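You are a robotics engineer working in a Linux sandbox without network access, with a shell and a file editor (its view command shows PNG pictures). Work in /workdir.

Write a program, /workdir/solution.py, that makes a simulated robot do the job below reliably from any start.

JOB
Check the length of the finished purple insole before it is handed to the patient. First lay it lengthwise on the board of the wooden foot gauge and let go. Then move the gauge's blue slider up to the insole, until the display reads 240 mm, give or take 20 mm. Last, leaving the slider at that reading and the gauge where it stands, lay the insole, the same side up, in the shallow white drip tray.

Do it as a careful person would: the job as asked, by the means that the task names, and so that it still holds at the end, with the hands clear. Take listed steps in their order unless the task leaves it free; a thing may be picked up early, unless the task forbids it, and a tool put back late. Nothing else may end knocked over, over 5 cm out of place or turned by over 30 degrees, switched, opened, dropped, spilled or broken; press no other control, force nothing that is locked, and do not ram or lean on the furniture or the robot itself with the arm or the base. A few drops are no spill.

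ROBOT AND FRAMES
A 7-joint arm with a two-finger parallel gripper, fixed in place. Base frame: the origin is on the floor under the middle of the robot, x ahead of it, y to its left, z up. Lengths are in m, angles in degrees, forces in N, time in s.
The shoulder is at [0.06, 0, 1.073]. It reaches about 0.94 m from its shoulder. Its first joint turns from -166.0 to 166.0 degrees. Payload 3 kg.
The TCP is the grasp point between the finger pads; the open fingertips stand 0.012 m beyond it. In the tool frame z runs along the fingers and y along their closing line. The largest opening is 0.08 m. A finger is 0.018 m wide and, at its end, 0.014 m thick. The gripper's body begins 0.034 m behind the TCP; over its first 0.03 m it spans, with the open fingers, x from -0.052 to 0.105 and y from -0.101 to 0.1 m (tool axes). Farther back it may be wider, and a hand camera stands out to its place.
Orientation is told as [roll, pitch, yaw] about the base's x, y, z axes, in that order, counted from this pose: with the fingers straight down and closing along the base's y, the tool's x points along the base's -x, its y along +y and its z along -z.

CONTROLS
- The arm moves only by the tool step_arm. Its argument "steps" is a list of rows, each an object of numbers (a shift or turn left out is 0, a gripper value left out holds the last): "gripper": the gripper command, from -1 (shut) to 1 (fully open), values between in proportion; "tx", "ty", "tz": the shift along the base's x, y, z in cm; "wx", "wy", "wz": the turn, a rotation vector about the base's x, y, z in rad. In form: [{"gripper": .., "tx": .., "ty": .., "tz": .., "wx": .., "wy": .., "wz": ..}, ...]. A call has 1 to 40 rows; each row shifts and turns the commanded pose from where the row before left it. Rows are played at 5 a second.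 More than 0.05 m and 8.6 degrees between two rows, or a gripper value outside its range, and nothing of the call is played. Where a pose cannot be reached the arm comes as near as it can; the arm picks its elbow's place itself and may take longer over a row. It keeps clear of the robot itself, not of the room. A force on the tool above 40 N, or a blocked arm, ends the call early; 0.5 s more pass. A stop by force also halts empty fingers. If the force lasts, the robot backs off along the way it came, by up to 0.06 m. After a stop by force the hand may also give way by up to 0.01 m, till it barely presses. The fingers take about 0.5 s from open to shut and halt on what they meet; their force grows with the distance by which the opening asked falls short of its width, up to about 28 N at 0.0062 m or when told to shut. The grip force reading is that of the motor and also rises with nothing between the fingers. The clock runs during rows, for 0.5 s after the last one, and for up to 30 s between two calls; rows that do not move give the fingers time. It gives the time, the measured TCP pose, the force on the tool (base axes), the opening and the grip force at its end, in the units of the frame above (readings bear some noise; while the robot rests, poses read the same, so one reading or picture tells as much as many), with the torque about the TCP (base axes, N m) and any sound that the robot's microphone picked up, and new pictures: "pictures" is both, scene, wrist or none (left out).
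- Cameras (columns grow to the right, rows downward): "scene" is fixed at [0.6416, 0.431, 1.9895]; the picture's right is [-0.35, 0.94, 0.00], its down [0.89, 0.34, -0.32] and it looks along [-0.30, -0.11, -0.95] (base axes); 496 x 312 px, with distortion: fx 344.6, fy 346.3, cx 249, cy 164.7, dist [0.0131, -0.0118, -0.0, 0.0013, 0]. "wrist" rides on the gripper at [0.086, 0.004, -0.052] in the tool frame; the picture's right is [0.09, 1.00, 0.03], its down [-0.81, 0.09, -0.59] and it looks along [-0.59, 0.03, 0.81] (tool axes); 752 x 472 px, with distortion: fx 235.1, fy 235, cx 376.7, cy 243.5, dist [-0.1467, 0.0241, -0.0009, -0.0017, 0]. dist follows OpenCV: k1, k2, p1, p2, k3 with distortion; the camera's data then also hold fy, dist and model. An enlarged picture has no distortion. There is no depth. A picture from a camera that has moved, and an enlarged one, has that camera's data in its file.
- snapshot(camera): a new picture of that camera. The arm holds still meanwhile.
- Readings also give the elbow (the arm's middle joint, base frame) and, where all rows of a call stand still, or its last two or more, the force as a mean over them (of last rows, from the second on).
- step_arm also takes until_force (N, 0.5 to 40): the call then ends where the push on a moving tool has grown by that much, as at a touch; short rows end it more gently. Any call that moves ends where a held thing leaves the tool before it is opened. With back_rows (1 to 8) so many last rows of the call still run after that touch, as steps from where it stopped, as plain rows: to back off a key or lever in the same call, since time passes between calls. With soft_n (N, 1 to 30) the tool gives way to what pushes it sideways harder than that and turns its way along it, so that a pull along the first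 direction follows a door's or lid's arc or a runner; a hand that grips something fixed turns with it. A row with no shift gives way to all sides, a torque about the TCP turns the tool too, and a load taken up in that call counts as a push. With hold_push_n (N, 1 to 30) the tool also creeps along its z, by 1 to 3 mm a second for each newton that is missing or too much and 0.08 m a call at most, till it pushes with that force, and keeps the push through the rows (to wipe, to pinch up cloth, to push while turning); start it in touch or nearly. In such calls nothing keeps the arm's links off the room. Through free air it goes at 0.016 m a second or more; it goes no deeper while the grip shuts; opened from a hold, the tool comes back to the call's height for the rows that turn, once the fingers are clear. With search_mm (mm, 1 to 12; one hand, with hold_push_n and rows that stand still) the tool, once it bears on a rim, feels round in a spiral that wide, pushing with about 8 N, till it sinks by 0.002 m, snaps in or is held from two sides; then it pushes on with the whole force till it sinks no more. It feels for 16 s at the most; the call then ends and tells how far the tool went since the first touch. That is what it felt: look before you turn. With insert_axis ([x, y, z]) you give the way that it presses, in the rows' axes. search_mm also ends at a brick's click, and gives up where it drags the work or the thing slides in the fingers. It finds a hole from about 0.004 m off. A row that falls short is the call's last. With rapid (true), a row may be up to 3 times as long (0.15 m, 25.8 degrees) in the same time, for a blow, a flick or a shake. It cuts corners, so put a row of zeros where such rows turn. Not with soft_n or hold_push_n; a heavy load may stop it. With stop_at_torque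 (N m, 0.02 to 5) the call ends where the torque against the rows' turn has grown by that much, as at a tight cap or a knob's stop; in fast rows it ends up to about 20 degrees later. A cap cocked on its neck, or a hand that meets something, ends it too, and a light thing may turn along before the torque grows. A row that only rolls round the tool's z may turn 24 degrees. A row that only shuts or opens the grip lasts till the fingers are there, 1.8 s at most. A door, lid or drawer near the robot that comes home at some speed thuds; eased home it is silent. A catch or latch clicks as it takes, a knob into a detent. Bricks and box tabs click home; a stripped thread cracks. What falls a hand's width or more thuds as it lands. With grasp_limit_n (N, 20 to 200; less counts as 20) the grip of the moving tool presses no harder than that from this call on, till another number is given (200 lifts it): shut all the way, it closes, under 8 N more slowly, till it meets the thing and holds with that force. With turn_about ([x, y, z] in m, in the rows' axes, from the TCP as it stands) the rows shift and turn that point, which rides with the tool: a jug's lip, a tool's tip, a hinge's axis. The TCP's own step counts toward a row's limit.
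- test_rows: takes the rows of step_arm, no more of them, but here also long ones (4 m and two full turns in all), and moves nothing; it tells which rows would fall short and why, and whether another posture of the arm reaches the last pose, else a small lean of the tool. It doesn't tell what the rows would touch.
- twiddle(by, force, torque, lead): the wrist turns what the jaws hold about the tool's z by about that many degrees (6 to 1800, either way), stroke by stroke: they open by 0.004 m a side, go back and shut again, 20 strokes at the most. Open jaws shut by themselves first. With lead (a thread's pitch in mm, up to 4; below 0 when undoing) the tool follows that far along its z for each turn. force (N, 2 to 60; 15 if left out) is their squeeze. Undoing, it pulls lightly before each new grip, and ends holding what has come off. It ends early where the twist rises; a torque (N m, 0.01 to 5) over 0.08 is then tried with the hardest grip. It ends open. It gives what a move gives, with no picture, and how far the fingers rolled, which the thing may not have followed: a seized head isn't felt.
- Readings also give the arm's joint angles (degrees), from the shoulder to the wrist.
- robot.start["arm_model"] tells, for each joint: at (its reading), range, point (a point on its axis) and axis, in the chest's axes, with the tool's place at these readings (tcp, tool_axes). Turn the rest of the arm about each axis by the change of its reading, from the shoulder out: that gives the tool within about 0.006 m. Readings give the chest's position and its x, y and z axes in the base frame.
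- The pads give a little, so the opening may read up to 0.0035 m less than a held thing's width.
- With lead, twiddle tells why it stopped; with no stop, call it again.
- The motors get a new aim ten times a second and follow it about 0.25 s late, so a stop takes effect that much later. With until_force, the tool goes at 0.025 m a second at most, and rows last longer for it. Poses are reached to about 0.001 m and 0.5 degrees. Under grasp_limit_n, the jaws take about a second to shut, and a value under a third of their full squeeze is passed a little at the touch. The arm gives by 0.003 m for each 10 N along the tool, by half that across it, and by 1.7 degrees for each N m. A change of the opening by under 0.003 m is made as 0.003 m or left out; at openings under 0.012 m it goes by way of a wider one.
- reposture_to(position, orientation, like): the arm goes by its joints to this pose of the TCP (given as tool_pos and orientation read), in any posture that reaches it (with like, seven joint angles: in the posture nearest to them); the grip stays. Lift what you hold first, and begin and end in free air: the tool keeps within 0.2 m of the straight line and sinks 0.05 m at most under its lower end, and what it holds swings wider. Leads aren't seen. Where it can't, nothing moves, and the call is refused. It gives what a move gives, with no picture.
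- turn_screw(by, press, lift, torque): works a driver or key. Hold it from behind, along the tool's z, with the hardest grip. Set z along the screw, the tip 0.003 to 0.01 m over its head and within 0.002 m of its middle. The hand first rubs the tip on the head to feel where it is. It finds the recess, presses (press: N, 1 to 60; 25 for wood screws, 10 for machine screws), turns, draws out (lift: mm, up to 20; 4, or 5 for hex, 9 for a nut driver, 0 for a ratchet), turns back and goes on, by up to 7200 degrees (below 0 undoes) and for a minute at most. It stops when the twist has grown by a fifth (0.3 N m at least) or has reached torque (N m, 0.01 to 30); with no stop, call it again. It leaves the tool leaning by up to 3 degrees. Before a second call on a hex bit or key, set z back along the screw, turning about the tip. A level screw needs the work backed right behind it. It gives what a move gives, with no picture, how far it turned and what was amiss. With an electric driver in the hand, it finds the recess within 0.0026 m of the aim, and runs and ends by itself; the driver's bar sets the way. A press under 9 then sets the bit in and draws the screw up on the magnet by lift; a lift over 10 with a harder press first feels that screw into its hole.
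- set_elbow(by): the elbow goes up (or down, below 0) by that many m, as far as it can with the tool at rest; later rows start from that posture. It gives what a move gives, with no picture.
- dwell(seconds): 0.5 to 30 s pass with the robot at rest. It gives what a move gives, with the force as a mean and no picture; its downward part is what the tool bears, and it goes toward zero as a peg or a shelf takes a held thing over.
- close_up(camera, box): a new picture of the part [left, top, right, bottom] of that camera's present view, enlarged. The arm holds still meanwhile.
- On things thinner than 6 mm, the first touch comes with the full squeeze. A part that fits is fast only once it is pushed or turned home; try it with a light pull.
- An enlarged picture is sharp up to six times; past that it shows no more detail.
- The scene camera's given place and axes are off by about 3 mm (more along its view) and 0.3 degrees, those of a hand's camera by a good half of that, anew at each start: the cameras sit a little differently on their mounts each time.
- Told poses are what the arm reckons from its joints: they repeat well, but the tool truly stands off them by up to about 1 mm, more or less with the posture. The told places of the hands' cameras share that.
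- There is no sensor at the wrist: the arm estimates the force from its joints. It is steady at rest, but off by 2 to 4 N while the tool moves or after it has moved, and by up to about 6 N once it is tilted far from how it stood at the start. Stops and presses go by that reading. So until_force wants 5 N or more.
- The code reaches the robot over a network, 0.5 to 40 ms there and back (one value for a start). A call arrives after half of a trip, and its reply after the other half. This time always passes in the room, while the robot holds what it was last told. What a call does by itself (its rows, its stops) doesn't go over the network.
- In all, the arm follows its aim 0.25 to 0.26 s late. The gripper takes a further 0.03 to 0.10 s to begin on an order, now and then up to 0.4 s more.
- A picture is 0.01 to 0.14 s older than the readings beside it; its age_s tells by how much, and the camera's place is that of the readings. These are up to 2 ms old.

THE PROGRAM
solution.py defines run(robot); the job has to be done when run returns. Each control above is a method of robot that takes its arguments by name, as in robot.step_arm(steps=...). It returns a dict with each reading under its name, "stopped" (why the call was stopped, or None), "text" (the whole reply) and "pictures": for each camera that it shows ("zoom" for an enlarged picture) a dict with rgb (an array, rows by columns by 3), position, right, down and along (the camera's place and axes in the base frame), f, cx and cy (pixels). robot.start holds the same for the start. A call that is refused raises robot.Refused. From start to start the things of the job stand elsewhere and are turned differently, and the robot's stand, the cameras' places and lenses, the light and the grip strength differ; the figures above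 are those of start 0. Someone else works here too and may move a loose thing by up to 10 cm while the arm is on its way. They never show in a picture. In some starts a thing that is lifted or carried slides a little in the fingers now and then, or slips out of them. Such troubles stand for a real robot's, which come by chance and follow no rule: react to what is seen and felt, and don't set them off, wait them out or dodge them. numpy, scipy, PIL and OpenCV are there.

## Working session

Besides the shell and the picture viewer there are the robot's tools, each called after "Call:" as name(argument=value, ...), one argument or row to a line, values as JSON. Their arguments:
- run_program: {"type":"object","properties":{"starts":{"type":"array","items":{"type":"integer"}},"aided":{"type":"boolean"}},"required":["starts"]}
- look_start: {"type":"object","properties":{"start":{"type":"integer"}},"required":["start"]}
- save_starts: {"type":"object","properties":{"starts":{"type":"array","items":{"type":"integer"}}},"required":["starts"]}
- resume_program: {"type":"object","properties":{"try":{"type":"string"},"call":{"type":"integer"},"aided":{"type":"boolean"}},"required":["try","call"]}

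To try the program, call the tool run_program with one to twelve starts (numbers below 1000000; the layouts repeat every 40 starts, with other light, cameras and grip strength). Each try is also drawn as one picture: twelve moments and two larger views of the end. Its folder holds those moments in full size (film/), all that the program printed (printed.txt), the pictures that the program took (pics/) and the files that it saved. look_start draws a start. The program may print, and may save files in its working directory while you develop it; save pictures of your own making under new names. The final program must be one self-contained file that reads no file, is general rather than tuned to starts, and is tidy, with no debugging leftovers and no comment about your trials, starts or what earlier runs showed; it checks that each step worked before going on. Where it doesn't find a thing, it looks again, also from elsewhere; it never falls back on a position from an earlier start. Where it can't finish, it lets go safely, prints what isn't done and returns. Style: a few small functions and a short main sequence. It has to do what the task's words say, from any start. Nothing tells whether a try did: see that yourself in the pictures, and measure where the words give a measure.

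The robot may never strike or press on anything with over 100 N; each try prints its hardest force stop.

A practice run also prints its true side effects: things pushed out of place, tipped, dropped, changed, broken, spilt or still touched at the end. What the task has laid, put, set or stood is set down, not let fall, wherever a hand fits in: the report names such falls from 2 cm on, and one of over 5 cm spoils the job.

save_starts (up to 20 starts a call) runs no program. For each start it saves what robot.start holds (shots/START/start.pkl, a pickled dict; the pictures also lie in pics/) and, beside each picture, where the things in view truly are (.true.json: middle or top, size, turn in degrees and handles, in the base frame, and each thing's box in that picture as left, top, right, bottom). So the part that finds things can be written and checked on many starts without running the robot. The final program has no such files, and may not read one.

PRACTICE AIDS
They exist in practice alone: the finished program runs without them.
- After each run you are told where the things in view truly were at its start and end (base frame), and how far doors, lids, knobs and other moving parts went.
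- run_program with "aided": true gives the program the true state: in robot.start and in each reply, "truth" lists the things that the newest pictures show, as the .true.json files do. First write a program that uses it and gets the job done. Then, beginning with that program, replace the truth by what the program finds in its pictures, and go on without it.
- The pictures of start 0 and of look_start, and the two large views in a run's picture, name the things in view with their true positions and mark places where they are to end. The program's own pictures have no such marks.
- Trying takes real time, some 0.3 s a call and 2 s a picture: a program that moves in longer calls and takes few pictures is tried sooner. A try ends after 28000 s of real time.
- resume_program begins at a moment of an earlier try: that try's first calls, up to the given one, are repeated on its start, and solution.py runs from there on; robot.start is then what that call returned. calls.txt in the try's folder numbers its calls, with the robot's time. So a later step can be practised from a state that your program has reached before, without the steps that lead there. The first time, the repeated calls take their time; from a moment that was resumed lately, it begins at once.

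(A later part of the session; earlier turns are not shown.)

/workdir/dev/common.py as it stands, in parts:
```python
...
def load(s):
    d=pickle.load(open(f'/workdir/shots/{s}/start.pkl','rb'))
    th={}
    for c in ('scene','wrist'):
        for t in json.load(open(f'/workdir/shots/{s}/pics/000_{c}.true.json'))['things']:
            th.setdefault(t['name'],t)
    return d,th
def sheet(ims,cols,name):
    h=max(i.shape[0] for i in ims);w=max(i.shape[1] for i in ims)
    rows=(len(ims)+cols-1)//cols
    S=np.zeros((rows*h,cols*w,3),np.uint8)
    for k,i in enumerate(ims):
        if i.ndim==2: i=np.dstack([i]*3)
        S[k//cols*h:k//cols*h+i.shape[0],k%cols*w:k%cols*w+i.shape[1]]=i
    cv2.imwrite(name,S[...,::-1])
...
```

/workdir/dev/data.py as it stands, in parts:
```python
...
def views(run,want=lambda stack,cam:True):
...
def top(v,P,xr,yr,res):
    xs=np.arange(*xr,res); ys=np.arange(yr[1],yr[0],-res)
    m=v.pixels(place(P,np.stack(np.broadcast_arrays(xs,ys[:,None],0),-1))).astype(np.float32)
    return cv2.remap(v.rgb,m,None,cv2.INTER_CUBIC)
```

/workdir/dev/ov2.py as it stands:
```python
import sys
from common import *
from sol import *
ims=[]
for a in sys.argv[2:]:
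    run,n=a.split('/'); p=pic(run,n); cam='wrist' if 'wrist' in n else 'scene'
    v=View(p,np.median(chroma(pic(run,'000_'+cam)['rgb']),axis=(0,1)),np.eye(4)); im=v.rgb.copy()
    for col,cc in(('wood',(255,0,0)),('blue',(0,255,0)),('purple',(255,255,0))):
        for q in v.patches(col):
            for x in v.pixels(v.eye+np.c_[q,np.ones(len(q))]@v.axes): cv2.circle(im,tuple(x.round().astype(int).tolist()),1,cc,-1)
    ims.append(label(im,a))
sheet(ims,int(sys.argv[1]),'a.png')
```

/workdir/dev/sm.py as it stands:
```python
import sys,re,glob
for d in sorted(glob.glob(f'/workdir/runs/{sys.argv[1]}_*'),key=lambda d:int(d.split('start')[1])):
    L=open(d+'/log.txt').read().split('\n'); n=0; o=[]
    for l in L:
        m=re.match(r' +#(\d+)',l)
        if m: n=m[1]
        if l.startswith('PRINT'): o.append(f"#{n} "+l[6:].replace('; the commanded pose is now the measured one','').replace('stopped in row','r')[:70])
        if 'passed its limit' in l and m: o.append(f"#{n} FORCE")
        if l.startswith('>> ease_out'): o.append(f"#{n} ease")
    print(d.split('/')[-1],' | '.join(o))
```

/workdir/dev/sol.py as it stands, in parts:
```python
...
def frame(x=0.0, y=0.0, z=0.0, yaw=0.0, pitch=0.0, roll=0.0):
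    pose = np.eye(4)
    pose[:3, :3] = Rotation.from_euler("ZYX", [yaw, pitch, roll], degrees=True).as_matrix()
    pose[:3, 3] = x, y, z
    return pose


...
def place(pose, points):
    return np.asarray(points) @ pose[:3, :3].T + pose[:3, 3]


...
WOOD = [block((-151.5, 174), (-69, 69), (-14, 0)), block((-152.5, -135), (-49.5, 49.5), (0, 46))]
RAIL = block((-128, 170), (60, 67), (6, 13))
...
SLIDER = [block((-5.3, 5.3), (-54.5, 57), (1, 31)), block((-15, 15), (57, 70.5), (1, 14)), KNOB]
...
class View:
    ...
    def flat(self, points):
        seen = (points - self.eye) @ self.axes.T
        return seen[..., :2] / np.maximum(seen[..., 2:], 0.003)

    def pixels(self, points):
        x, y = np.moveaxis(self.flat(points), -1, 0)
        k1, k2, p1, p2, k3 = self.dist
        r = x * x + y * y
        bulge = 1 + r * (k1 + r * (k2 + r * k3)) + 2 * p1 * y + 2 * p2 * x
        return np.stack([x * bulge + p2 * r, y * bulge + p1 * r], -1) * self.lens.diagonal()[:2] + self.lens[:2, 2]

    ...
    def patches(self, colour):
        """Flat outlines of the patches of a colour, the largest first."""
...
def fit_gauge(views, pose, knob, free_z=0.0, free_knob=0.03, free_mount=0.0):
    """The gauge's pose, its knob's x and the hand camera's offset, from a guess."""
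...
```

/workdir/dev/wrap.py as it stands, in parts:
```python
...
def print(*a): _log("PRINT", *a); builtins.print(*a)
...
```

Call:
run_program(
  starts=[0,2,3,4,6,7,8,9,23,31],
  aided=true,
)

```text
start 0: the program ran to its end; ended at 167 s after 99 calls; force stops 1, the hardest at 40 N; side effects: none; picture: runs/009_start0/film.png
truly, at the start (base frame, m): finished insole middle [0.368, 0.304, 0.939], turned -46.0 degrees; foot gauge board top [0.171, 0.587, 0.944], turned -46.0 degrees; foot gauge slider middle [0.288, 0.477, 0.963], slid to 0.0 (shut 0.0, open 0.13); drip mat top [0.595, 0.186, 0.934], turned 38.0 degrees; drip tray middle [0.595, 0.186, 0.934], turned 38.0 degrees; cotton jar lid middle [0.707, 0.381, 1.061], turned -46.0 degrees
truly, at the end (base frame, m): finished insole middle [0.593, 0.188, 0.943], turned -119.0 degrees; foot gauge board top [0.171, 0.587, 0.944], turned -46.0 degrees; foot gauge slider middle [0.25, 0.517, 0.963], slid to 0.0549 (shut 0.0, open 0.13); drip mat top [0.596, 0.186, 0.934], turned 38.0 degrees; drip tray middle [0.596, 0.186, 0.934], turned 38.0 degrees; cotton jar lid middle [0.707, 0.381, 1.061], turned -46.0 degrees; cotton jar middle [0.707, 0.381, 1.002], turned -46.0 degrees; cold tap middle [0.665, 0.482, 0.967], turned to 0.0 degrees (shut 0.0, open 120.0); hot tap middle [0.548, 0.601, 0.967], turned to 0.0 degrees (shut 0.0, open 120.0); towel dispenser cover middle [0.753, 0.375, 1.403], turned to -0.0 degrees (shut 0.0, open 92.0)
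truly, parts that move: foot gauge slider slides from 0 (shut) to 130 (open) mm: 0 at the start, 0 to 54.9 on the way, 54.9 at the end; air pump power switch turns from -10 (shut) to 10 (open) degrees: -10 at the start, -10 to -10 on the way, -10 at the end; hot tap turns from 0 (shut) to 120 (open) degrees: 0 at the start, 0 to 0 on the way, 0 at the end; pot autoclave latch turns from 0 (shut) to 90 (open) degrees: 0 at the start, 0 to 0 on the way, 0 at the end; pot autoclave start button slides from 0 (shut) to 3 (open) mm: -0 at the start, -0 to -0 on the way, -0 at the end; cold tap turns from 0 (shut) to 120 (open) degrees: 0 at the start, 0 to 0 on the way, 0 at the end; pot autoclave lid turns from 0 (shut) to 95 (open) degrees: -0 at the start, -0 to -0 on the way, -0 at the end; drawer unit top drawer slides from 0 (shut) to 280 (open) mm: 0 at the start, 0 to 0 on the way, 0 at the end
margin -0.02144337811803579
Done.

start 2: the program ran to its end; ended at 165 s after 99 calls; force stops 0; side effects: none; picture: runs/009_start2/film.png
truly, at the start (base frame, m): finished insole middle [0.43, 0.376, 0.943], turned -43.0 degrees; foot gauge board top [0.219, 0.649, 0.948], turned -43.0 degrees; foot gauge slider middle [0.342, 0.544, 0.967], slid to 0.0 (shut 0.0, open 0.13); drip mat top [0.668, 0.264, 0.938], turned 32.0 degrees; foot gauge middle [0.216, 0.631, 0.964], turned -43.0 degrees; air pump power switch middle [0.389, 0.763, 0.996], turned to -10.0 degrees (shut -10.0, open 10.0); pot autoclave start button middle [0.065, 0.786, 0.974], slid to -0.0 (shut 0.0, open 0.003); air pump middle [0.354, 0.784, 0.971], turned -43.0 degrees
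truly, at the end (base frame, m): finished insole middle [0.666, 0.266, 0.947], turned -125.0 degrees; foot gauge board top [0.22, 0.649, 0.948], turned -43.0 degrees; foot gauge slider middle [0.304, 0.58, 0.967], slid to 0.0532 (shut 0.0, open 0.13); drip mat top [0.668, 0.264, 0.938], turned 32.0 degrees; drip tray middle [0.668, 0.264, 0.938], turned 32.0 degrees; cotton jar lid middle [0.765, 0.469, 1.065], turned -43.0 degrees; cotton jar middle [0.765, 0.469, 1.006], turned -43.0 degrees; cold tap middle [0.718, 0.568, 0.971], turned to 0.0 degrees (shut 0.0, open 120.0); towel dispenser cover middle [0.811, 0.465, 1.407], turned to -0.0 degrees (shut 0.0, open 92.0); hot tap middle [0.595, 0.681, 0.971], turned to 0.0 degrees (shut 0.0, open 120.0)
truly, parts that move: foot gauge slider slides from 0 (shut) to 130 (open) mm: 0 at the start, 0 to 53.3 on the way, 53.2 at the end; air pump power switch turns from -10 (shut) to 10 (open) degrees: -10 at the start, -10 to -10 on the way, -10 at the end; pot autoclave start button slides from 0 (shut) to 3 (open) mm: -0 at the start, -0 to -0 on the way, -0 at the end; hot tap turns from 0 (shut) to 120 (open) degrees: 0 at the start, 0 to 0 on the way, 0 at the end; cold tap turns from 0 (shut) to 120 (open) degrees: 0 at the start, 0 to 0 on the way, 0 at the end; drawer unit top drawer slides from 0 (shut) to 280 (open) mm: 0 at the start, 0 to 0 on the way, 0 at the end; towel dispenser cover turns from 0 (shut) to 92 (open) degrees: -0 at the start, -0 to -0 on the way, -0 at the end
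margin -0.022304667242514037
Done.

start 3: the program ran to its end; ended at 223 s after 129 calls; force stops 0; side effects: none; picture: runs/009_start3/film.png
truly, at the start (base frame, m): finished insole middle [0.516, 0.267, 0.943], turned -52.0 degrees; foot gauge board top [0.282, 0.562, 0.948], turned -43.0 degrees; foot gauge slider middle [0.404, 0.457, 0.967], slid to 0.0 (shut 0.0, open 0.13); drip mat top [0.763, 0.179, 0.938], turned 47.0 degrees; foot gauge middle [0.279, 0.544, 0.964], turned -43.0 degrees; drip tray middle [0.763, 0.179, 0.938], turned 47.0 degrees
truly, at the end (base frame, m): finished insole middle [0.759, 0.181, 0.947], turned -110.0 degrees; foot gauge board top [0.282, 0.562, 0.948], turned -43.0 degrees; foot gauge slider middle [0.365, 0.494, 0.967], slid to 0.0536 (shut 0.0, open 0.13); drip mat top [0.763, 0.179, 0.938], turned 47.0 degrees; drip tray middle [0.763, 0.179, 0.938], turned 47.0 degrees; cotton jar lid middle [0.827, 0.379, 1.065], turned -43.0 degrees; cotton jar middle [0.827, 0.379, 1.006], turned -43.0 degrees; cold tap middle [0.78, 0.478, 0.97], turned to 0.0 degrees (shut 0.0, open 120.0); towel dispenser cover middle [0.873, 0.375, 1.407], turned to -0.0 degrees (shut 0.0, open 92.0); hot tap middle [0.658, 0.593, 0.97], turned to 0.0 degrees (shut 0.0, open 120.0)
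truly, parts that move: foot gauge slider slides from 0 (shut) to 130 (open) mm: 0 at the start, 0 to 53.6 on the way, 53.6 at the end; air pump power switch turns from -10 (shut) to 10 (open) degrees: -10 at the start, -10 to -10 on the way, -10 at the end; hot tap turns from 0 (shut) to 120 (open) degrees: 0 at the start, 0 to 0 on the way, 0 at the end; cold tap turns from 0 (shut) to 120 (open) degrees: 0 at the start, 0 to 0 on the way, 0 at the end; pot autoclave lid turns from 0 (shut) to 95 (open) degrees: -0 at the start, -0 to -0 on the way, -0 at the end; pot autoclave start button slides from 0 (shut) to 3 (open) mm: -0 at the start, -0 to -0 on the way, -0 at the end; drawer unit top drawer slides from 0 (shut) to 280 (open) mm: 0 at the start, 0 to 0 on the way, 0 at the end; towel dispenser cover turns from 0 (shut) to 92 (open) degrees: -0 at the start, -0 to -0 on the way, -0 at the end
lay_on_gauge: stopped in row 3: the held thing left the tool; the commanded pose is now the measured one
margin -0.022973243586179637
Done.

start 4: the program ran to its end; ended at 126 s after 84 calls; force stops 0; side effects: none; picture: runs/009_start4/film.png
truly, at the start (base frame, m): finished insole middle [0.454, 0.132, 0.939], turned -48.0 degrees; foot gauge board top [0.268, 0.422, 0.944], turned -48.0 degrees; foot gauge slider middle [0.381, 0.308, 0.963], slid to 0.0 (shut 0.0, open 0.13); drip mat top [0.696, -0.002, 0.934], turned -144.0 degrees; drip tray middle [0.696, -0.002, 0.934], turned -144.0 degrees; cotton jar lid middle [0.796, 0.196, 1.061], turned -48.0 degrees; towel dispenser cover middle [0.841, 0.188, 1.403], turned to -0.0 degrees (shut 0.0, open 92.0)
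truly, at the end (base frame, m): finished insole middle [0.259, 0.435, 0.953], turned -48.0 degrees; foot gauge board top [0.268, 0.422, 0.944], turned -48.0 degrees; foot gauge slider middle [0.346, 0.347, 0.963], slid to 0.0524 (shut 0.0, open 0.13); drip mat top [0.696, -0.002, 0.934], turned -144.0 degrees; foot gauge middle [0.263, 0.405, 0.96], turned -48.0 degrees; air pump power switch middle [0.447, 0.522, 0.992], turned to -10.0 degrees (shut -10.0, open 10.0); air pump middle [0.413, 0.546, 0.967], turned -48.0 degrees; pot autoclave start button middle [0.126, 0.572, 0.97], slid to -0.0 (shut 0.0, open 0.003); pot autoclave latch middle [0.277, 0.616, 1.272], turned to 0.0 degrees (shut 0.0, open 90.0); air pump cord middle [0.495, 0.579, 0.941]; pot autoclave cord middle [0.402, 0.692, 0.983]; air pump plug middle [0.46, 0.713, 1.03], turned -48.0 degrees; pot autoclave middle [0.163, 0.726, 1.083], turned -44.0 degrees; hot tap middle [0.645, 0.422, 0.967], turned to 0.0 degrees (shut 0.0, open 120.0); pot autoclave lid middle [0.152, 0.736, 1.248], turned to -0.0 degrees (shut 0.0, open 95.0)
truly, parts that move: foot gauge slider slides from 0 (shut) to 130 (open) mm: 0 at the start, 0 to 52.4 on the way, 52.4 at the end; towel dispenser cover turns from 0 (shut) to 92 (open) degrees: -0 at the start, -0 to -0 on the way, -0 at the end; air pump power switch turns from -10 (shut) to 10 (open) degrees: -10 at the start, -10 to -10 on the way, -10 at the end; hot tap turns from 0 (shut) to 120 (open) degrees: 0 at the start, 0 to 0 on the way, 0 at the end; pot autoclave latch turns from 0 (shut) to 90 (open) degrees: 0 at the start, 0 to 0 on the way, 0 at the end; cold tap turns from 0 (shut) to 120 (open) degrees: 0 at the start, 0 to 0 on the way,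 0 at the end; pot autoclave lid turns from 0 (shut) to 95 (open) degrees: -0 at the start, -0 to -0 on the way, -0 at the end; pot autoclave start button slides from 0 (shut) to 3 (open) mm: -0 at the start, -0 to -0 on the way, -0 at the end
measure: the gauge is not seen
measure: the gauge is not seen
measure: the gauge is not seen
measure: the gauge is not seen
measure: the gauge is not seen
Not done: measure, lay_in_tray

start 6: the program ran to its end; ended at 165 s after 99 calls; force stops 2, the hardest at 40 N; side effects: none; picture: runs/009_start6/film.png
truly, at the start (base frame, m): finished insole middle [0.499, 0.154, 0.948], turned -51.0 degrees; foot gauge board top [0.329, 0.454, 0.954], turned -51.0 degrees; foot gauge slider middle [0.435, 0.333, 0.972], slid to 0.0 (shut 0.0, open 0.13); drip mat top [0.737, -0.009, 0.944], turned 46.0 degrees; pot autoclave latch middle [0.348, 0.647, 1.282], turned to 0.0 degrees (shut 0.0, open 90.0); foot gauge middle [0.323, 0.436, 0.97], turned -51.0 degrees; air pump power switch middle [0.513, 0.544, 1.002], turned to -10.0 degrees (shut -10.0, open 10.0); air pump middle [0.481, 0.569, 0.976], turned -51.0 degrees; pot autoclave plug middle [0.536, 0.734, 1.14], turned -51.0 degrees; pot autoclave start button middle [0.195, 0.611, 0.98], slid to -0.0 (shut 0.0, open 0.003); air pump cord middle [0.564, 0.598, 0.95]; hot tap middle [0.705, 0.433, 0.976], turned to 0.0 degrees (shut 0.0, open 120.0); pot autoclave cord middle [0.478, 0.716, 0.992]; air pump plug middle [0.536, 0.734, 1.04], turned -51.0 degrees; pot autoclave vent knob middle [0.235, 0.768, 1.311], turned to 0.0 degrees (shut 0.0, open 90.0); pot autoclave lid middle [0.23, 0.773, 1.257], turned to -0.0 degrees (shut 0.0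, open 95.0)
truly, at the end (base frame, m): finished insole middle [0.733, -0.006, 0.952], turned -110.0 degrees; foot gauge board top [0.328, 0.454, 0.954], turned -51.0 degrees; foot gauge slider middle [0.401, 0.376, 0.972], slid to 0.0547 (shut 0.0, open 0.13); drip mat top [0.737, -0.009, 0.944], turned 46.0 degrees; drip tray middle [0.737, -0.009, 0.944], turned 46.0 degrees; cotton jar lid middle [0.844, 0.199, 1.07], turned -51.0 degrees; cotton jar middle [0.844, 0.199, 1.011], turned -51.0 degrees; cold tap middle [0.811, 0.304, 0.976], turned to 0.0 degrees (shut 0.0, open 120.0); towel dispenser cover middle [0.888, 0.189, 1.413], turned to -0.0 degrees (shut 0.0, open 92.0); hot tap middle [0.705, 0.433, 0.976], turned to 0.0 degrees (shut 0.0, open 120.0)
truly, parts that move: foot gauge slider slides from 0 (shut) to 130 (open) mm: 0 at the start, 0 to 54.7 on the way, 54.7 at the end; pot autoclave latch turns from 0 (shut) to 90 (open) degrees: 0 at the start, 0 to 0 on the way, 0 at the end; air pump power switch turns from -10 (shut) to 10 (open) degrees: -10 at the start, -10 to -10 on the way, -10 at the end; pot autoclave start button slides from 0 (shut) to 3 (open) mm: -0 at the start, -0 to -0 on the way, -0 at the end; hot tap turns from 0 (shut) to 120 (open) degrees: 0 at the start, 0 to 0 on the way, 0 at the end; pot autoclave vent knob turns from 0 (shut) to 90 (open) degrees: 0 at the start, 0 to 0 on the way, 0 at the end; pot autoclave lid turns from 0 (shut) to 95 (open) degrees: -0 at the start, -0 to -0 on the way, -0 at the end; cold tap turns from 0 (shut) to 120 (open) degrees: 0 at the start, 0 to 0 on the way, 0 at the end
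margin -0.020907223450130102
Done.

start 7: the program ran to its end; ended at 167 s after 99 calls; force stops 1, the hardest at 40 N; side effects: none; picture: runs/009_start7/film.png
truly, at the start (base frame, m): finished insole middle [0.436, -0.028, 0.949], turned -87.0 degrees; foot gauge board top [0.477, 0.314, 0.954], turned -87.0 degrees; foot gauge slider middle [0.491, 0.154, 0.972], slid to 0.0 (shut 0.0, open 0.13); drip mat top [0.542, -0.294, 0.944], turned -7.0 degrees; drip tray middle [0.542, -0.294, 0.944], turned -7.0 degrees; cotton jar lid middle [0.741, -0.196, 1.07], turned -87.0 degrees; cotton jar middle [0.741, -0.196, 1.011], turned -87.0 degrees; foot gauge middle [0.463, 0.303, 0.97], turned -87.0 degrees
truly, at the end (base frame, m): finished insole middle [0.542, -0.29, 0.953], turned -164.0 degrees; foot gauge board top [0.478, 0.314, 0.954], turned -87.0 degrees; foot gauge slider middle [0.49, 0.207, 0.972], slid to 0.0537 (shut 0.0, open 0.13); drip mat top [0.542, -0.294, 0.944], turned -7.0 degrees; drip tray middle [0.542, -0.294, 0.944], turned -7.0 degrees; cotton jar lid middle [0.741, -0.196, 1.07], turned -87.0 degrees; cotton jar middle [0.741, -0.196, 1.011], turned -87.0 degrees; cold tap middle [0.776, -0.093, 0.976], turned to 0.0 degrees (shut 0.0, open 120.0); towel dispenser cover middle [0.771, -0.231, 1.413], turned to -0.0 degrees (shut 0.0, open 92.0); hot tap middle [0.768, 0.074, 0.976], turned to 0.0 degrees (shut 0.0, open 120.0)
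truly, parts that move: foot gauge slider slides from 0 (shut) to 130 (open) mm: 0 at the start, 0 to 53.7 on the way, 53.7 at the end; air pump power switch turns from -10 (shut) to 10 (open) degrees: -10 at the start, -10 to -10 on the way, -10 at the end; pot autoclave latch turns from 0 (shut) to 90 (open) degrees: 0 at the start, 0 to 0 on the way, 0 at the end; hot tap turns from 0 (shut) to 120 (open) degrees: 0 at the start, 0 to 0 on the way, 0 at the end; pot autoclave start button slides from 0 (shut) to 3 (open) mm: -0 at the start, -0 to -0 on the way, -0 at the end; cold tap turns from 0 (shut) to 120 (open) degrees: 0 at the start, 0 to 0 on the way, 0 at the end; pot autoclave lid turns from 0 (shut) to 95 (open) degrees: -0 at the start, -0 to -0 on the way, -0 at the end; drawer unit top drawer slides from 0 (shut) to 280 (open) mm: 0 at the start, 0 to 0 on the way, 0 at the end
margin -0.0227218668580213
Done.

start 8: the program ran to its end; ended at 195 s after 103 calls; force stops 0; side effects: none; picture: runs/009_start8/film.png
truly, at the start (base frame, m): finished insole middle [0.317, 0.306, 0.934], turned 140.0 degrees; foot gauge board top [0.114, 0.558, 0.94], turned -40.0 degrees; foot gauge slider middle [0.242, 0.461, 0.958], slid to 0.0 (shut 0.0, open 0.13); drip mat top [0.615, 0.204, 0.93], turned 50.0 degrees; drip tray middle [0.615, 0.204, 0.93], turned 50.0 degrees; cotton jar lid middle [0.668, 0.407, 1.056], turned -40.0 degrees; cotton jar middle [0.668, 0.407, 0.997], turned -40.0 degrees; towel dispenser cover middle [0.714, 0.406, 1.398], turned to -0.0 degrees (shut 0.0, open 92.0)
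truly, at the end (base frame, m): finished insole middle [0.102, 0.572, 0.948], turned -40.0 degrees; foot gauge board top [0.114, 0.559, 0.94], turned -40.0 degrees; foot gauge slider middle [0.2, 0.496, 0.958], slid to 0.055 (shut 0.0, open 0.13); drip mat top [0.615, 0.204, 0.93], turned 50.0 degrees; foot gauge middle [0.112, 0.541, 0.956], turned -40.0 degrees; pot autoclave start button middle [-0.048, 0.688, 0.966], slid to -0.0 (shut 0.0, open 0.003); air pump middle [0.241, 0.701, 0.962], turned -40.0 degrees; air pump power switch middle [0.277, 0.682, 0.988], turned to -10.0 degrees (shut -10.0, open 10.0); pot autoclave middle [-0.032, 0.845, 1.079], turned -36.0 degrees; pot autoclave cord middle [0.21, 0.845, 0.978]; air pump cord middle [0.317, 0.745, 0.936]; air pump plug middle [0.264, 0.874, 1.026], turned -40.0 degrees; pot autoclave plug middle [0.264, 0.874, 1.126], turned -40.0 degrees
truly, parts that move: foot gauge slider slides from 0 (shut) to 130 (open) mm: 0 at the start, 0 to 55 on the way, 55 at the end; towel dispenser cover turns from 0 (shut) to 92 (open) degrees: -0 at the start, -0 to -0 on the way, -0 at the end; hot tap turns from 0 (shut) to 120 (open) degrees: 0 at the start, 0 to 0 on the way, 0 at the end; cold tap turns from 0 (shut) to 120 (open) degrees: 0 at the start, 0 to 0 on the way, 0 at the end; air pump power switch turns from -10 (shut) to 10 (open) degrees: -10 at the start, -10 to -10 on the way, -10 at the end; pot autoclave start button slides from 0 (shut) to 3 (open) mm: -0 at the start, -0 to -0 on the way, -0 at the end; drawer unit top drawer slides from 0 (shut) to 280 (open) mm: 0 at the start, 0 to 0 on the way, 0 at the end
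lay_in_tray: the insole has been moved
lay_in_tray: the insole has been moved
lay_in_tray: the insole has been moved
lay_in_tray: the insole has been moved
lay_in_tray: the insole has been moved
Not done: lay_in_tray

start 9: the program ran to its end; ended at 170 s after 99 calls; force stops 0; side effects: none; picture: runs/009_start9/film.png
truly, at the start (base frame, m): finished insole middle [0.506, 0.369, 0.945], turned -40.0 degrees; foot gauge board top [0.283, 0.631, 0.95], turned -40.0 degrees; foot gauge slider middle [0.411, 0.533, 0.969], slid to 0.0 (shut 0.0, open 0.13); drip mat top [0.783, 0.259, 0.94], turned 53.0 degrees
truly, at the end (base frame, m): finished insole middle [0.778, 0.26, 0.949], turned -103.0 degrees; foot gauge board top [0.283, 0.631, 0.95], turned -40.0 degrees; foot gauge slider middle [0.37, 0.567, 0.969], slid to 0.0533 (shut 0.0, open 0.13); drip mat top [0.783, 0.259, 0.94], turned 53.0 degrees; drip tray middle [0.783, 0.259, 0.94], turned 53.0 degrees; cotton jar lid middle [0.837, 0.477, 1.067], turned -40.0 degrees; cotton jar middle [0.837, 0.477, 1.008], turned -40.0 degrees; cold tap middle [0.785, 0.573, 0.972], turned to 0.0 degrees (shut 0.0, open 120.0); towel dispenser cover middle [0.883, 0.475, 1.409], turned to -0.0 degrees (shut 0.0, open 92.0); hot tap middle [0.657, 0.681, 0.972], turned to 0.0 degrees (shut 0.0, open 120.0)
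truly, parts that move: foot gauge slider slides from 0 (shut) to 130 (open) mm: 0 at the start, 0 to 53.4 on the way, 53.3 at the end; air pump power switch turns from -10 (shut) to 10 (open) degrees: -10 at the start, -10 to -10 on the way, -10 at the end; hot tap turns from 0 (shut) to 120 (open) degrees: 0 at the start, 0 to 0 on the way, 0 at the end; pot autoclave latch turns from 0 (shut) to 90 (open) degrees: 0 at the start, 0 to 0 on the way, 0 at the end; pot autoclave start button slides from 0 (shut) to 3 (open) mm: -0 at the start, -0 to -0 on the way, -0 at the end; cold tap turns from 0 (shut) to 120 (open) degrees: 0 at the start, 0 to 0 on the way, 0 at the end; pot autoclave lid turns from 0 (shut) to 95 (open) degrees: -0 at the start, -0 to -0 on the way, -0 at the end; drawer unit top drawer slides from 0 (shut) to 280 (open) mm: 0 at the start, 0 to 0 on the way, 0 at the end
margin -0.022757594444400356
Done.

start 23: the program ran to its end; ended at 169 s after 99 calls; force stops 1, the hardest at 40 N; side effects: none; picture: runs/009_start23/film.png
truly, at the start (base frame, m): finished insole middle [0.439, 0.302, 0.945], turned -50.0 degrees; foot gauge board top [0.264, 0.599, 0.95], turned -50.0 degrees; foot gauge slider middle [0.372, 0.481, 0.969], slid to 0.0 (shut 0.0, open 0.13); drip mat top [0.682, 0.137, 0.94], turned -136.0 degrees; foot gauge middle [0.259, 0.582, 0.966], turned -50.0 degrees; pot autoclave start button middle [0.128, 0.755, 0.976], slid to -0.0 (shut 0.0, open 0.003)
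truly, at the end (base frame, m): finished insole middle [0.678, 0.14, 0.949], turned -113.0 degrees; foot gauge board top [0.264, 0.599, 0.95], turned -50.0 degrees; foot gauge slider middle [0.338, 0.522, 0.969], slid to 0.0545 (shut 0.0, open 0.13); drip mat top [0.682, 0.137, 0.94], turned -136.0 degrees; drip tray middle [0.682, 0.137, 0.94], turned -136.0 degrees; cotton jar lid middle [0.783, 0.353, 1.067], turned -50.0 degrees; cotton jar middle [0.783, 0.353, 1.008], turned -50.0 degrees; cold tap middle [0.748, 0.457, 0.972], turned to 0.0 degrees (shut 0.0, open 120.0); towel dispenser cover middle [0.828, 0.343, 1.409], turned to -0.0 degrees (shut 0.0, open 92.0); hot tap middle [0.641, 0.585, 0.972], turned to 0.0 degrees (shut 0.0, open 120.0)
truly, parts that move: foot gauge slider slides from 0 (shut) to 130 (open) mm: 0 at the start, 0 to 54.5 on the way, 54.5 at the end; pot autoclave start button slides from 0 (shut) to 3 (open) mm: -0 at the start, -0 to -0 on the way, -0 at the end; air pump power switch turns from -10 (shut) to 10 (open) degrees: -10 at the start, -10 to -10 on the way, -10 at the end; hot tap turns from 0 (shut) to 120 (open) degrees: 0 at the start, 0 to 0 on the way, 0 at the end; pot autoclave latch turns from 0 (shut) to 90 (open) degrees: 0 at the start, 0 to 0 on the way, 0 at the end; cold tap turns from 0 (shut) to 120 (open) degrees: 0 at the start, 0 to 0 on the way, 0 at the end; pot autoclave lid turns from 0 (shut) to 95 (open) degrees: -0 at the start, -0 to -0 on the way, -0 at the end; drawer unit top drawer slides from 0 (shut) to 280 (open) mm: 0 at the start, 0 to 0 on the way, 0 at the end
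margin -0.021386196524594614
Done.

start 31: the program ran to its end; ended at 174 s after 103 calls; force stops 0; side effects: none; picture: runs/009_start31/film.png
truly, at the start (base frame, m): finished insole middle [0.381, 0.283, 0.935], turned -40.0 degrees; foot gauge board top [0.145, 0.575, 0.941], turned -42.0 degrees; foot gauge slider middle [0.269, 0.473, 0.959], slid to 0.0 (shut 0.0, open 0.13); drip mat top [0.634, 0.204, 0.931], turned 48.0 degrees; cotton jar lid middle [0.693, 0.405, 1.057], turned -42.0 degrees; hot tap middle [0.52, 0.615, 0.963], turned to 0.0 degrees (shut 0.0, open 120.0); cold tap middle [0.644, 0.503, 0.963], turned to 0.0 degrees (shut 0.0, open 120.0); cotton jar middle [0.693, 0.405, 0.998], turned -42.0 degrees; air pump power switch middle [0.312, 0.693, 0.989], turned to -10.0 degrees (shut -10.0, open 10.0); drip tray middle [0.634, 0.204, 0.931], turned 48.0 degrees; foot gauge middle [0.142, 0.558, 0.957], turned -42.0 degrees; air pump middle [0.277, 0.713, 0.963], turned -42.0 degrees
truly, at the end (base frame, m): finished insole middle [0.63, 0.208, 0.939], turned -109.0 degrees; foot gauge board top [0.145, 0.576, 0.941], turned -42.0 degrees; foot gauge slider middle [0.23, 0.51, 0.959], slid to 0.0537 (shut 0.0, open 0.13); drip mat top [0.634, 0.204, 0.931], turned 48.0 degrees; drip tray middle [0.634, 0.204, 0.931], turned 48.0 degrees; cotton jar lid middle [0.693, 0.405, 1.057], turned -42.0 degrees; cotton jar middle [0.693, 0.405, 0.998], turned -42.0 degrees; cold tap middle [0.644, 0.503, 0.963], turned to 0.0 degrees (shut 0.0, open 120.0); hot tap middle [0.52, 0.615, 0.963], turned to 0.0 degrees (shut 0.0, open 120.0)
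truly, parts that move: foot gauge slider slides from 0 (shut) to 130 (open) mm: 0 at the start, 0 to 53.8 on the way, 53.7 at the end; hot tap turns from 0 (shut) to 120 (open) degrees: 0 at the start, 0 to 0 on the way, 0 at the end; cold tap turns from 0 (shut) to 120 (open) degrees: 0 at the start, 0 to 0 on the way, 0 at the end; air pump power switch turns from -10 (shut) to 10 (open) degrees: -10 at the start, -10 to -10 on the way, -10 at the end; pot autoclave latch turns from 0 (shut) to 90 (open) degrees: 0 at the start, 0 to 0 on the way, 0 at the end; pot autoclave start button slides from 0 (shut) to 3 (open) mm: -0 at the start, -0 to -0 on the way, -0 at the end; pot autoclave lid turns from 0 (shut) to 95 (open) degrees: -0 at the start, -0 to -0 on the way, -0 at the end; drawer unit top drawer slides from 0 (shut) to 280 (open) mm: 0 at the start, 0 to 0 on the way, 0 at the end
margin -0.021639180837073016
Done.
```

```bash
cd /workdir/dev && python sm.py 009; for d in ../runs/009_*; do grep -h "fit_insole" $d/log.txt | awk '$(NF-1)!="1.0"{printf "%s ", $(NF-1)}'; done; echo; ./lg 009_start4 | sed -n '/>> move_slider/,$p' | sed 's/ tray .*gauge/ g/' | head -16; grep fit_gauge ../runs/009_start4/log.txt | tail -3;  ./lg 009_start8 | sed -n '/>> lay_in_tray/,$p' | sed 's/ tray .*//' | sed -n '12,30p'; ls ../runs/009_start4/pics | tail -1; ls ../runs/009_start8/pics | tail -3; grep -h "passed its limit" ../runs/009_*/log.txt | cut -c1-75
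```

```text
009_start0 #20 ease | #47 FORCE | #99 margin -0.02144337811803579 | #99 Done.
009_start2 #20 ease | #99 margin -0.022304667242514037 | #99 Done.
009_start3 #20 ease | #38 lay_on_gauge: r 3: the held thing left the tool | #50 ease | #129 margin -0.022973243586179637 | #129 Done.
009_start4 #20 ease | #66 measure: the gauge is not seen | #70 measure: the gauge is not seen | #74 measure: the gauge is not seen | #78 measure: the gauge is not seen | #82 measure: the gauge is not seen | #84 Not done: measure, lay_in_tray
009_start6 #20 ease | #47 FORCE | #79 FORCE | #99 margin -0.020907223450130102 | #99 Done.
009_start7 #20 ease | #47 FORCE | #99 margin -0.0227218668580213 | #99 Done.
009_start8 #61 lay_in_tray: the insole has been moved | #71 lay_in_tray: the insole has been moved | #81 lay_in_tray: the insole has been moved | #91 lay_in_tray: the insole has been moved | #101 lay_in_tray: the insole has been moved | #103 Not done: lay_in_tray
009_start9 #20 ease | #99 margin -0.022757594444400356 | #99 Done.
009_start23 #20 ease | #79 FORCE | #99 margin -0.021386196524594614 | #99 Done.
009_start31 #23 ease | #103 margin -0.021639180837073016 | #103 Done.
0.9951 0.997 0.9924 0.9907 0.9928 0.9983 0.9935 0.9947 0.9902 0.9972 
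>> move_slider
 #58 t=95.7 [ 38.3 -19.4 149.7 90. -0.4 0.1] op 0.0447 F [-1.0, 0.9, 1.0] 
 #59 t=97.2 [161.1 -0.6 73.8 89.7 -0.1 -0. ] op 0.0447 F [-2.4, 1.0, -1.3] 
 #60 t=101.5 [160.7 -0.6 46.6 89.7 -0.1 -0.2] op 0.0447 F [-2.2, 2.0, 0.5] touch 
 #61 t=103.2 [160.7 -0.6 46.7 89.7 -0.1 -0.2] op 0.0195 F [-2.2, 2.3, 0.5] 
 #62 t=106.5 [108.4 -0.3 47.2 90. 0. 0.2] op 0.0195 F [-2.5, -2.1, -5.6] 
 #63 t=107.7 [108. -0. 48.8 90. -0.1 0.2] op 0.0445 F [-0.8, -1.1, -0.6] 
 #64 t=108.6 [108.2 -0.8 98.8 90. -0.1 0.2] op 0.0445 F [-1.0, 0.2, -1.5] 
>> read_gauge
 #65 t=109.7 [ 38.9 -19.4 150.1 89.8 0.2 -0.1] op 0.0445 F [-1.4, 1.2, -1.3] 
 #66 t=110.4 [ 39.3 -19.2 149.9 89.9 0.3 0.1] op 0.0445 F [-0.7, 0.1, -1.8] 
 TRUE ins [-15.7 2.1 0.3 -0.2] tilt 0 g [ 0. 0. 0. -0.2] read 237.6
 !! read_gauge the gauge is not seen
 !! move_slider the gauge is not seen
 !! measure the gauge is not seen
PRINT measure: the gauge is not seen
     == fit_gauge 0.58 [-1.3  0.6  0.1 -0.2  0.   0. ] read 238.3 [0. 0.] 0.1s
     == fit_gauge 0.57 [-1.   0.3  0.1 -0.2  0.   0. ] read 238.1 [0. 0.] 0.1s
     == fit_gauge 0.57 [-1.   0.3  0.1 -0.2  0.   0. ] read 238.1 [0. 0.] 0.1s
>> pick
>> locate_insole
 #56 t=97.3 [ 37. -18.6 149. 89.8 0.2 -0.2] op 0.0445 F [0.5, 2.1, -0.1] 
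 #57 t=98.0 [ 37.8 -18.6 148.9 89.8 0.2 0. ] op 0.0445 F [0.1, 2.4, -0.1] 
 TRUE ins [-18.2 3. -0.7 -0.1] tilt 0
 == fit_insole 0.73 [-37.3 -35.7 63.1 168.6 19.8 16.1] 1.0
 == fit_insole 0.98 [-18.4 1.3 2.1 -0.3 0.1 -1.6] 1.0
 == fit_insole 0.97 [-18.8 1.9 1. -0.4 0. 0. ] 1.0
>> straddle
 #58 t=99.3 [ 37.8 -18.6 149. 89.8 0.2 0. ] op 0.0695 F [0.0, 2.5, 0.0] 
 #59 t=102.8 [-69.1 2.8 75.1 174.8 -10.4 0. ] op 0.0695 F [-0.3, 0.4, 1.7] 
 #60 t=105.4 [-68.7 3.4 35.2 174.3 -9.9 -0.1] op 0.0695 F [0.0, 1.0, 2.4] touch 
 #61 t=106.1 [-68.6 3.3 35.2 174.3 -9.8 -0.1] op 0.0695 F [0.0, 1.2, 2.5] 
 TRUE ins [-18.2 3. -0.7 -0.1] tilt 0
 == fit_insole 0.75 [-9.3 2. 1. -0.3 0. 0. ] 1.0
 !! straddle the insole has been moved
 !! pick the insole has been moved
 !! lay_in_tray the insole has been moved
PRINT lay_in_tray: the insole has been moved
101_wrist.png
122_wrist.png
126_wrist.json
126_wrist.png
  #47 t=82.9 [-62.3   3.2  13.9 175.1  -9.6   0. ] op 0.0618 F [0.8, 0.2, 1
  #79 t=139.0 [-66.3   0.5  13.5 174.6  -9.9   0. ] op 0.0695 F [0.9, -1.1,
  #47 t=81.7 [-62.2   2.3  13.5 174.6  -9.6   0.2] op 0.0615 F [-0.5, -2.4,
  #79 t=135.3 [-68.3   1.7  13.6 174.7 -10.   -0.1] op 0.0695 F [1.7, -1.3,
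  #47 t=80.7 [-62.4   2.8  14.  175.3  -9.8   0.2] op 0.0616 F [-1.8, 1.2, 
```

```bash
cd /workdir/dev && python ov2.py 2 009_start4/101_wrist 009_start8/126_wrist; ./lg 009_start6 | grep -E "^ #(45|46|47|48|77|78|79|80) "; grep -h "passed its limit" -m1 ../runs/009_start6/log.txt | wc -c;  for d in ../runs/009_*; do grep -h "fit_gauge" $d/log.txt | tail -1 | awk '{printf "%s ", $3}'; done
```

```text
 #45 t=78.8 [-49.5 2.3 28. 175.1 -10. 0.5] op 0.0615 F [0.6, -0.3, 1.6] 
 #46 t=79.8 [-62.5 2.3 20.5 174.7 -9.7 0.2] op 0.0615 F [0.2, -1.5, -1.5] 
 #47 t=81.7 [-62.2 2.3 13.5 174.6 -9.6 0.2] op 0.0615 F [-0.5, -2.4, -0.6] touch stopped in row 7
 #48 t=82.8 [-62.2 2.4 13.5 174.6 -9.7 0. ] op 0.0615 F [-0.2, -1.9, -0.6] touch stopped in row 3
 #77 t=130.3 [-68.5 1.2 35. 174.7 -10. -0.1] op 0.0695 F [1.3, 0.7, 0.1] 
 #78 t=134.7 [-68.4 1.9 13.5 174.7 -10. -0.1] op 0.0695 F [2.4, -0.8, 1.0] touch stopped in row 19
 #79 t=135.3 [-68.3 1.7 13.6 174.7 -10. -0.1] op 0.0695 F [1.7, -1.3, 1.1] touch stopped in row 1
 #80 t=136.0 [-68.4 1.8 13.6 174.7 -10. -0.1] op 0.0695 F [2.0, -1.1, 1.0] 
177
0.65 0.61 0.63 0.63 0.62 0.57 0.64 0.65 0.62 0.65 
```

View /workdir/dev/a.png

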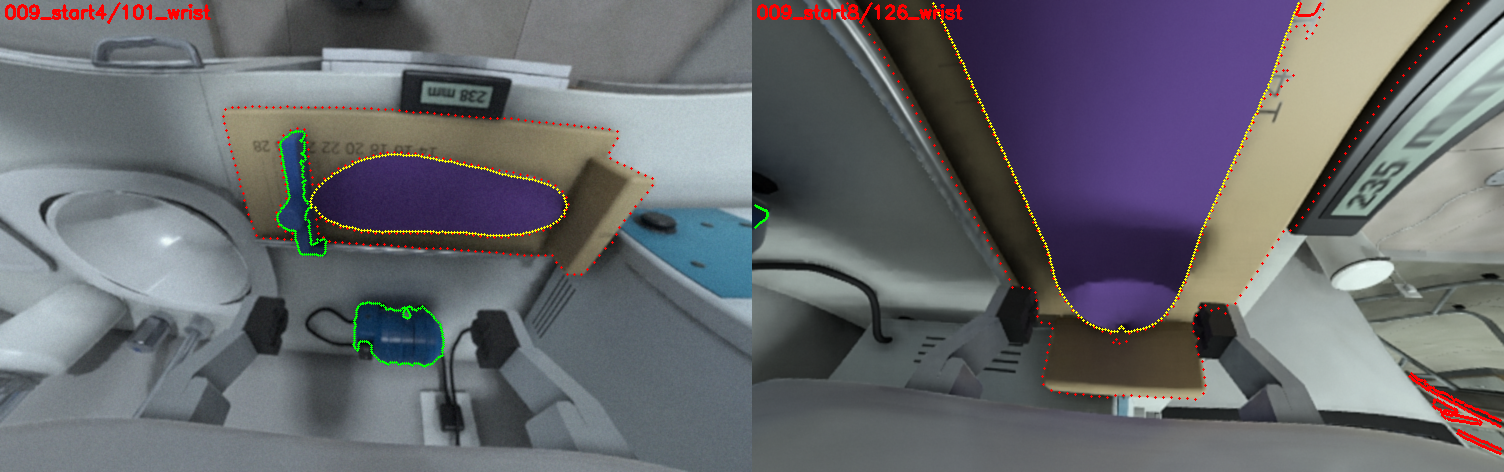

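```bash
cd /workdir/dev && cat > t7.py <<'E'
from data import *
ims=[]
for r in ('009_start4','009_start2'):
    v=list(views(r,lambda s,c:'read_gauge' in s))[-1]
    _,P,k,_=fit_gauge([v],v.gauge,.109)
    K=3.4; c=v.pixels(place(P,[.01,0,.01])); A=np.array([[K,0,760-K*c[0]],[0,K,330-K*c[1]]]); im=cv2.warpAffine(v.rgb,A,(1560,620),flags=cv2.INTER_CUBIC); im=np.clip(im*1.4,0,255).astype(np.uint8)
    for sol_,cc in [(w,(255,255,255)) for w in WOOD+[RAIL]]+[(p+[k,0,0],(255,255,0)) for p in SLIDER]:
        X=place(P,sol_); h=cv2.convexHull(v.flat(X).astype(np.float32),returnPoints=False)[:,0]; X=X[h]
        d=np.vstack([np.linspace(a,b,12) for a,b in zip(X,np.roll(X,-1,0))]); cv2.polylines(im,[(v.pixels(d)*K+A[:,2]).round().astype(np.int32)],True,cc,1)
    for col,cc in(('wood',(255,0,0)),('blue',(0,255,0))):
        for q in v.patches(col):
            for x in v.pixels(v.eye+np.c_[q,np.ones(len(q))]@v.axes)*K+A[:,2]: cv2.circle(im,tuple(x.round().astype(int).tolist()),1,cc,-1)
    ims.append(im)
sheet(ims,1,'a.png')
E
python t7.py
```

```text
(no output)
```

View /workdir/dev/a.png

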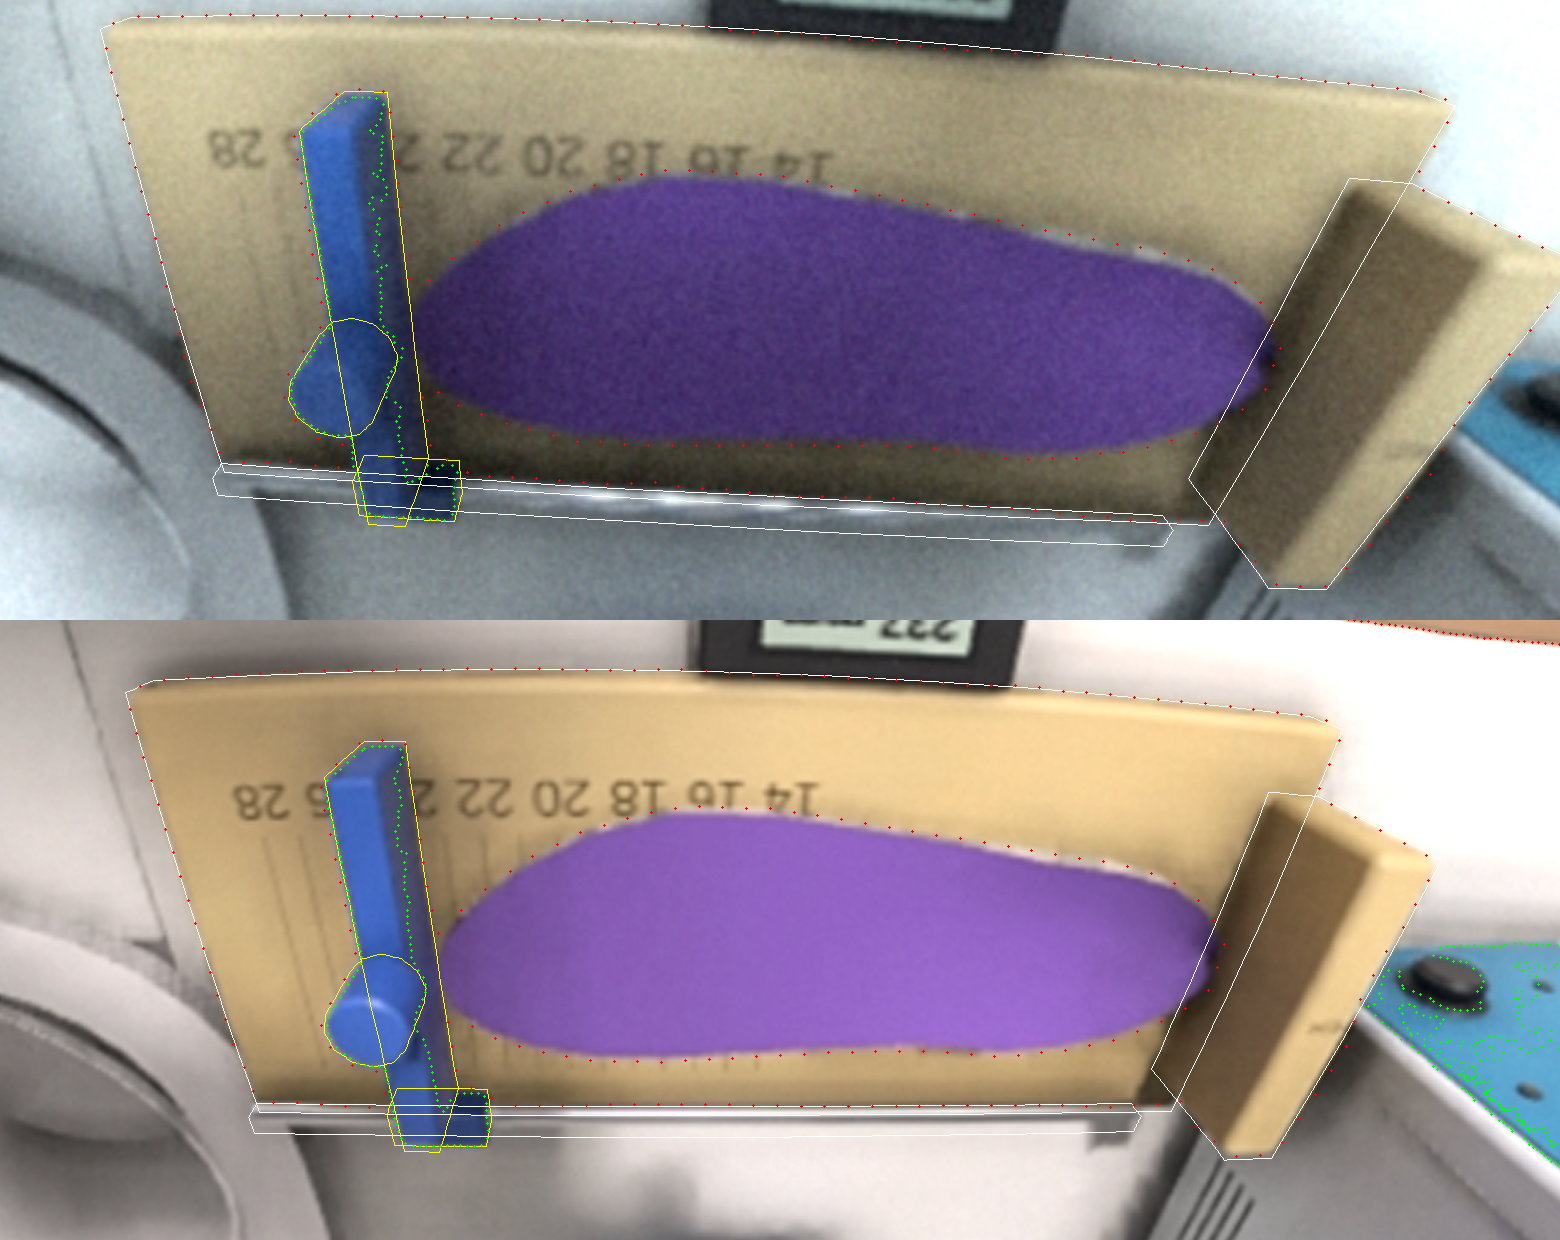

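```bash
cd /workdir/dev && cat > t8.py <<'E'
from data import *
v=[v for v in views('009_start9',lambda s,c:c=='scene')][0]
im=top(v,v.G@frame(z=-.007),(-.26,.76),(-.16,.36),.0008); o=im.copy()
for x in np.arange(-.25,.76,.05): c=int((x+.26)/.0008); cv2.line(o,(c,0),(c,999),(0,255,0),1); cv2.putText(im,f"{x*100:.0f}",(c,12),0,.45,(255,0,0),1)
for y in np.arange(-.15,.36,.05): c=int((.36-y)/.0008); cv2.line(o,(0,c),(1999,c),(0,255,0),1); cv2.putText(im,f"{y*100:.0f}",(0,c),0,.45,(255,0,0),1)
sheet([cv2.addWeighted(im,.8,o,.2,0)],1,'a.png')
E
python t8.py; python - <<'E'
from common import *
seen={}
for s in range(40):
    for n,t in load(s)[1].items(): seen.setdefault(n,t.get('size'))
print(seen)
E
```

```text
{'finished insole': [0.235, 0.079, 0.017], 'foot gauge board': [0.27, 0.11], 'foot gauge slider': None, 'drip mat': [0.238, 0.158], 'drip tray': [0.25, 0.17, 0.008], 'cotton jar lid': [0.079, 0.078, 0.032], 'foot gauge': [0.33, 0.17, 0.06], 'pot autoclave start button': None, 'pot autoclave latch': None, 'air pump power switch': None, 'air pump': [0.112, 0.086, 0.073], 'towel dispenser cover': None, 'pot autoclave lid': None, 'pot autoclave': [0.345, 0.26, 0.306], 'pot autoclave cord': None, 'pot autoclave plug': [0.034, 0.036, 0.043], 'air pump cord': None, 'hot tap': None, 'air pump plug': [0.034, 0.036, 0.043], 'pot autoclave vent knob': None, 'cotton jar': [0.092, 0.092, 0.143], 'cold tap': None}
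```

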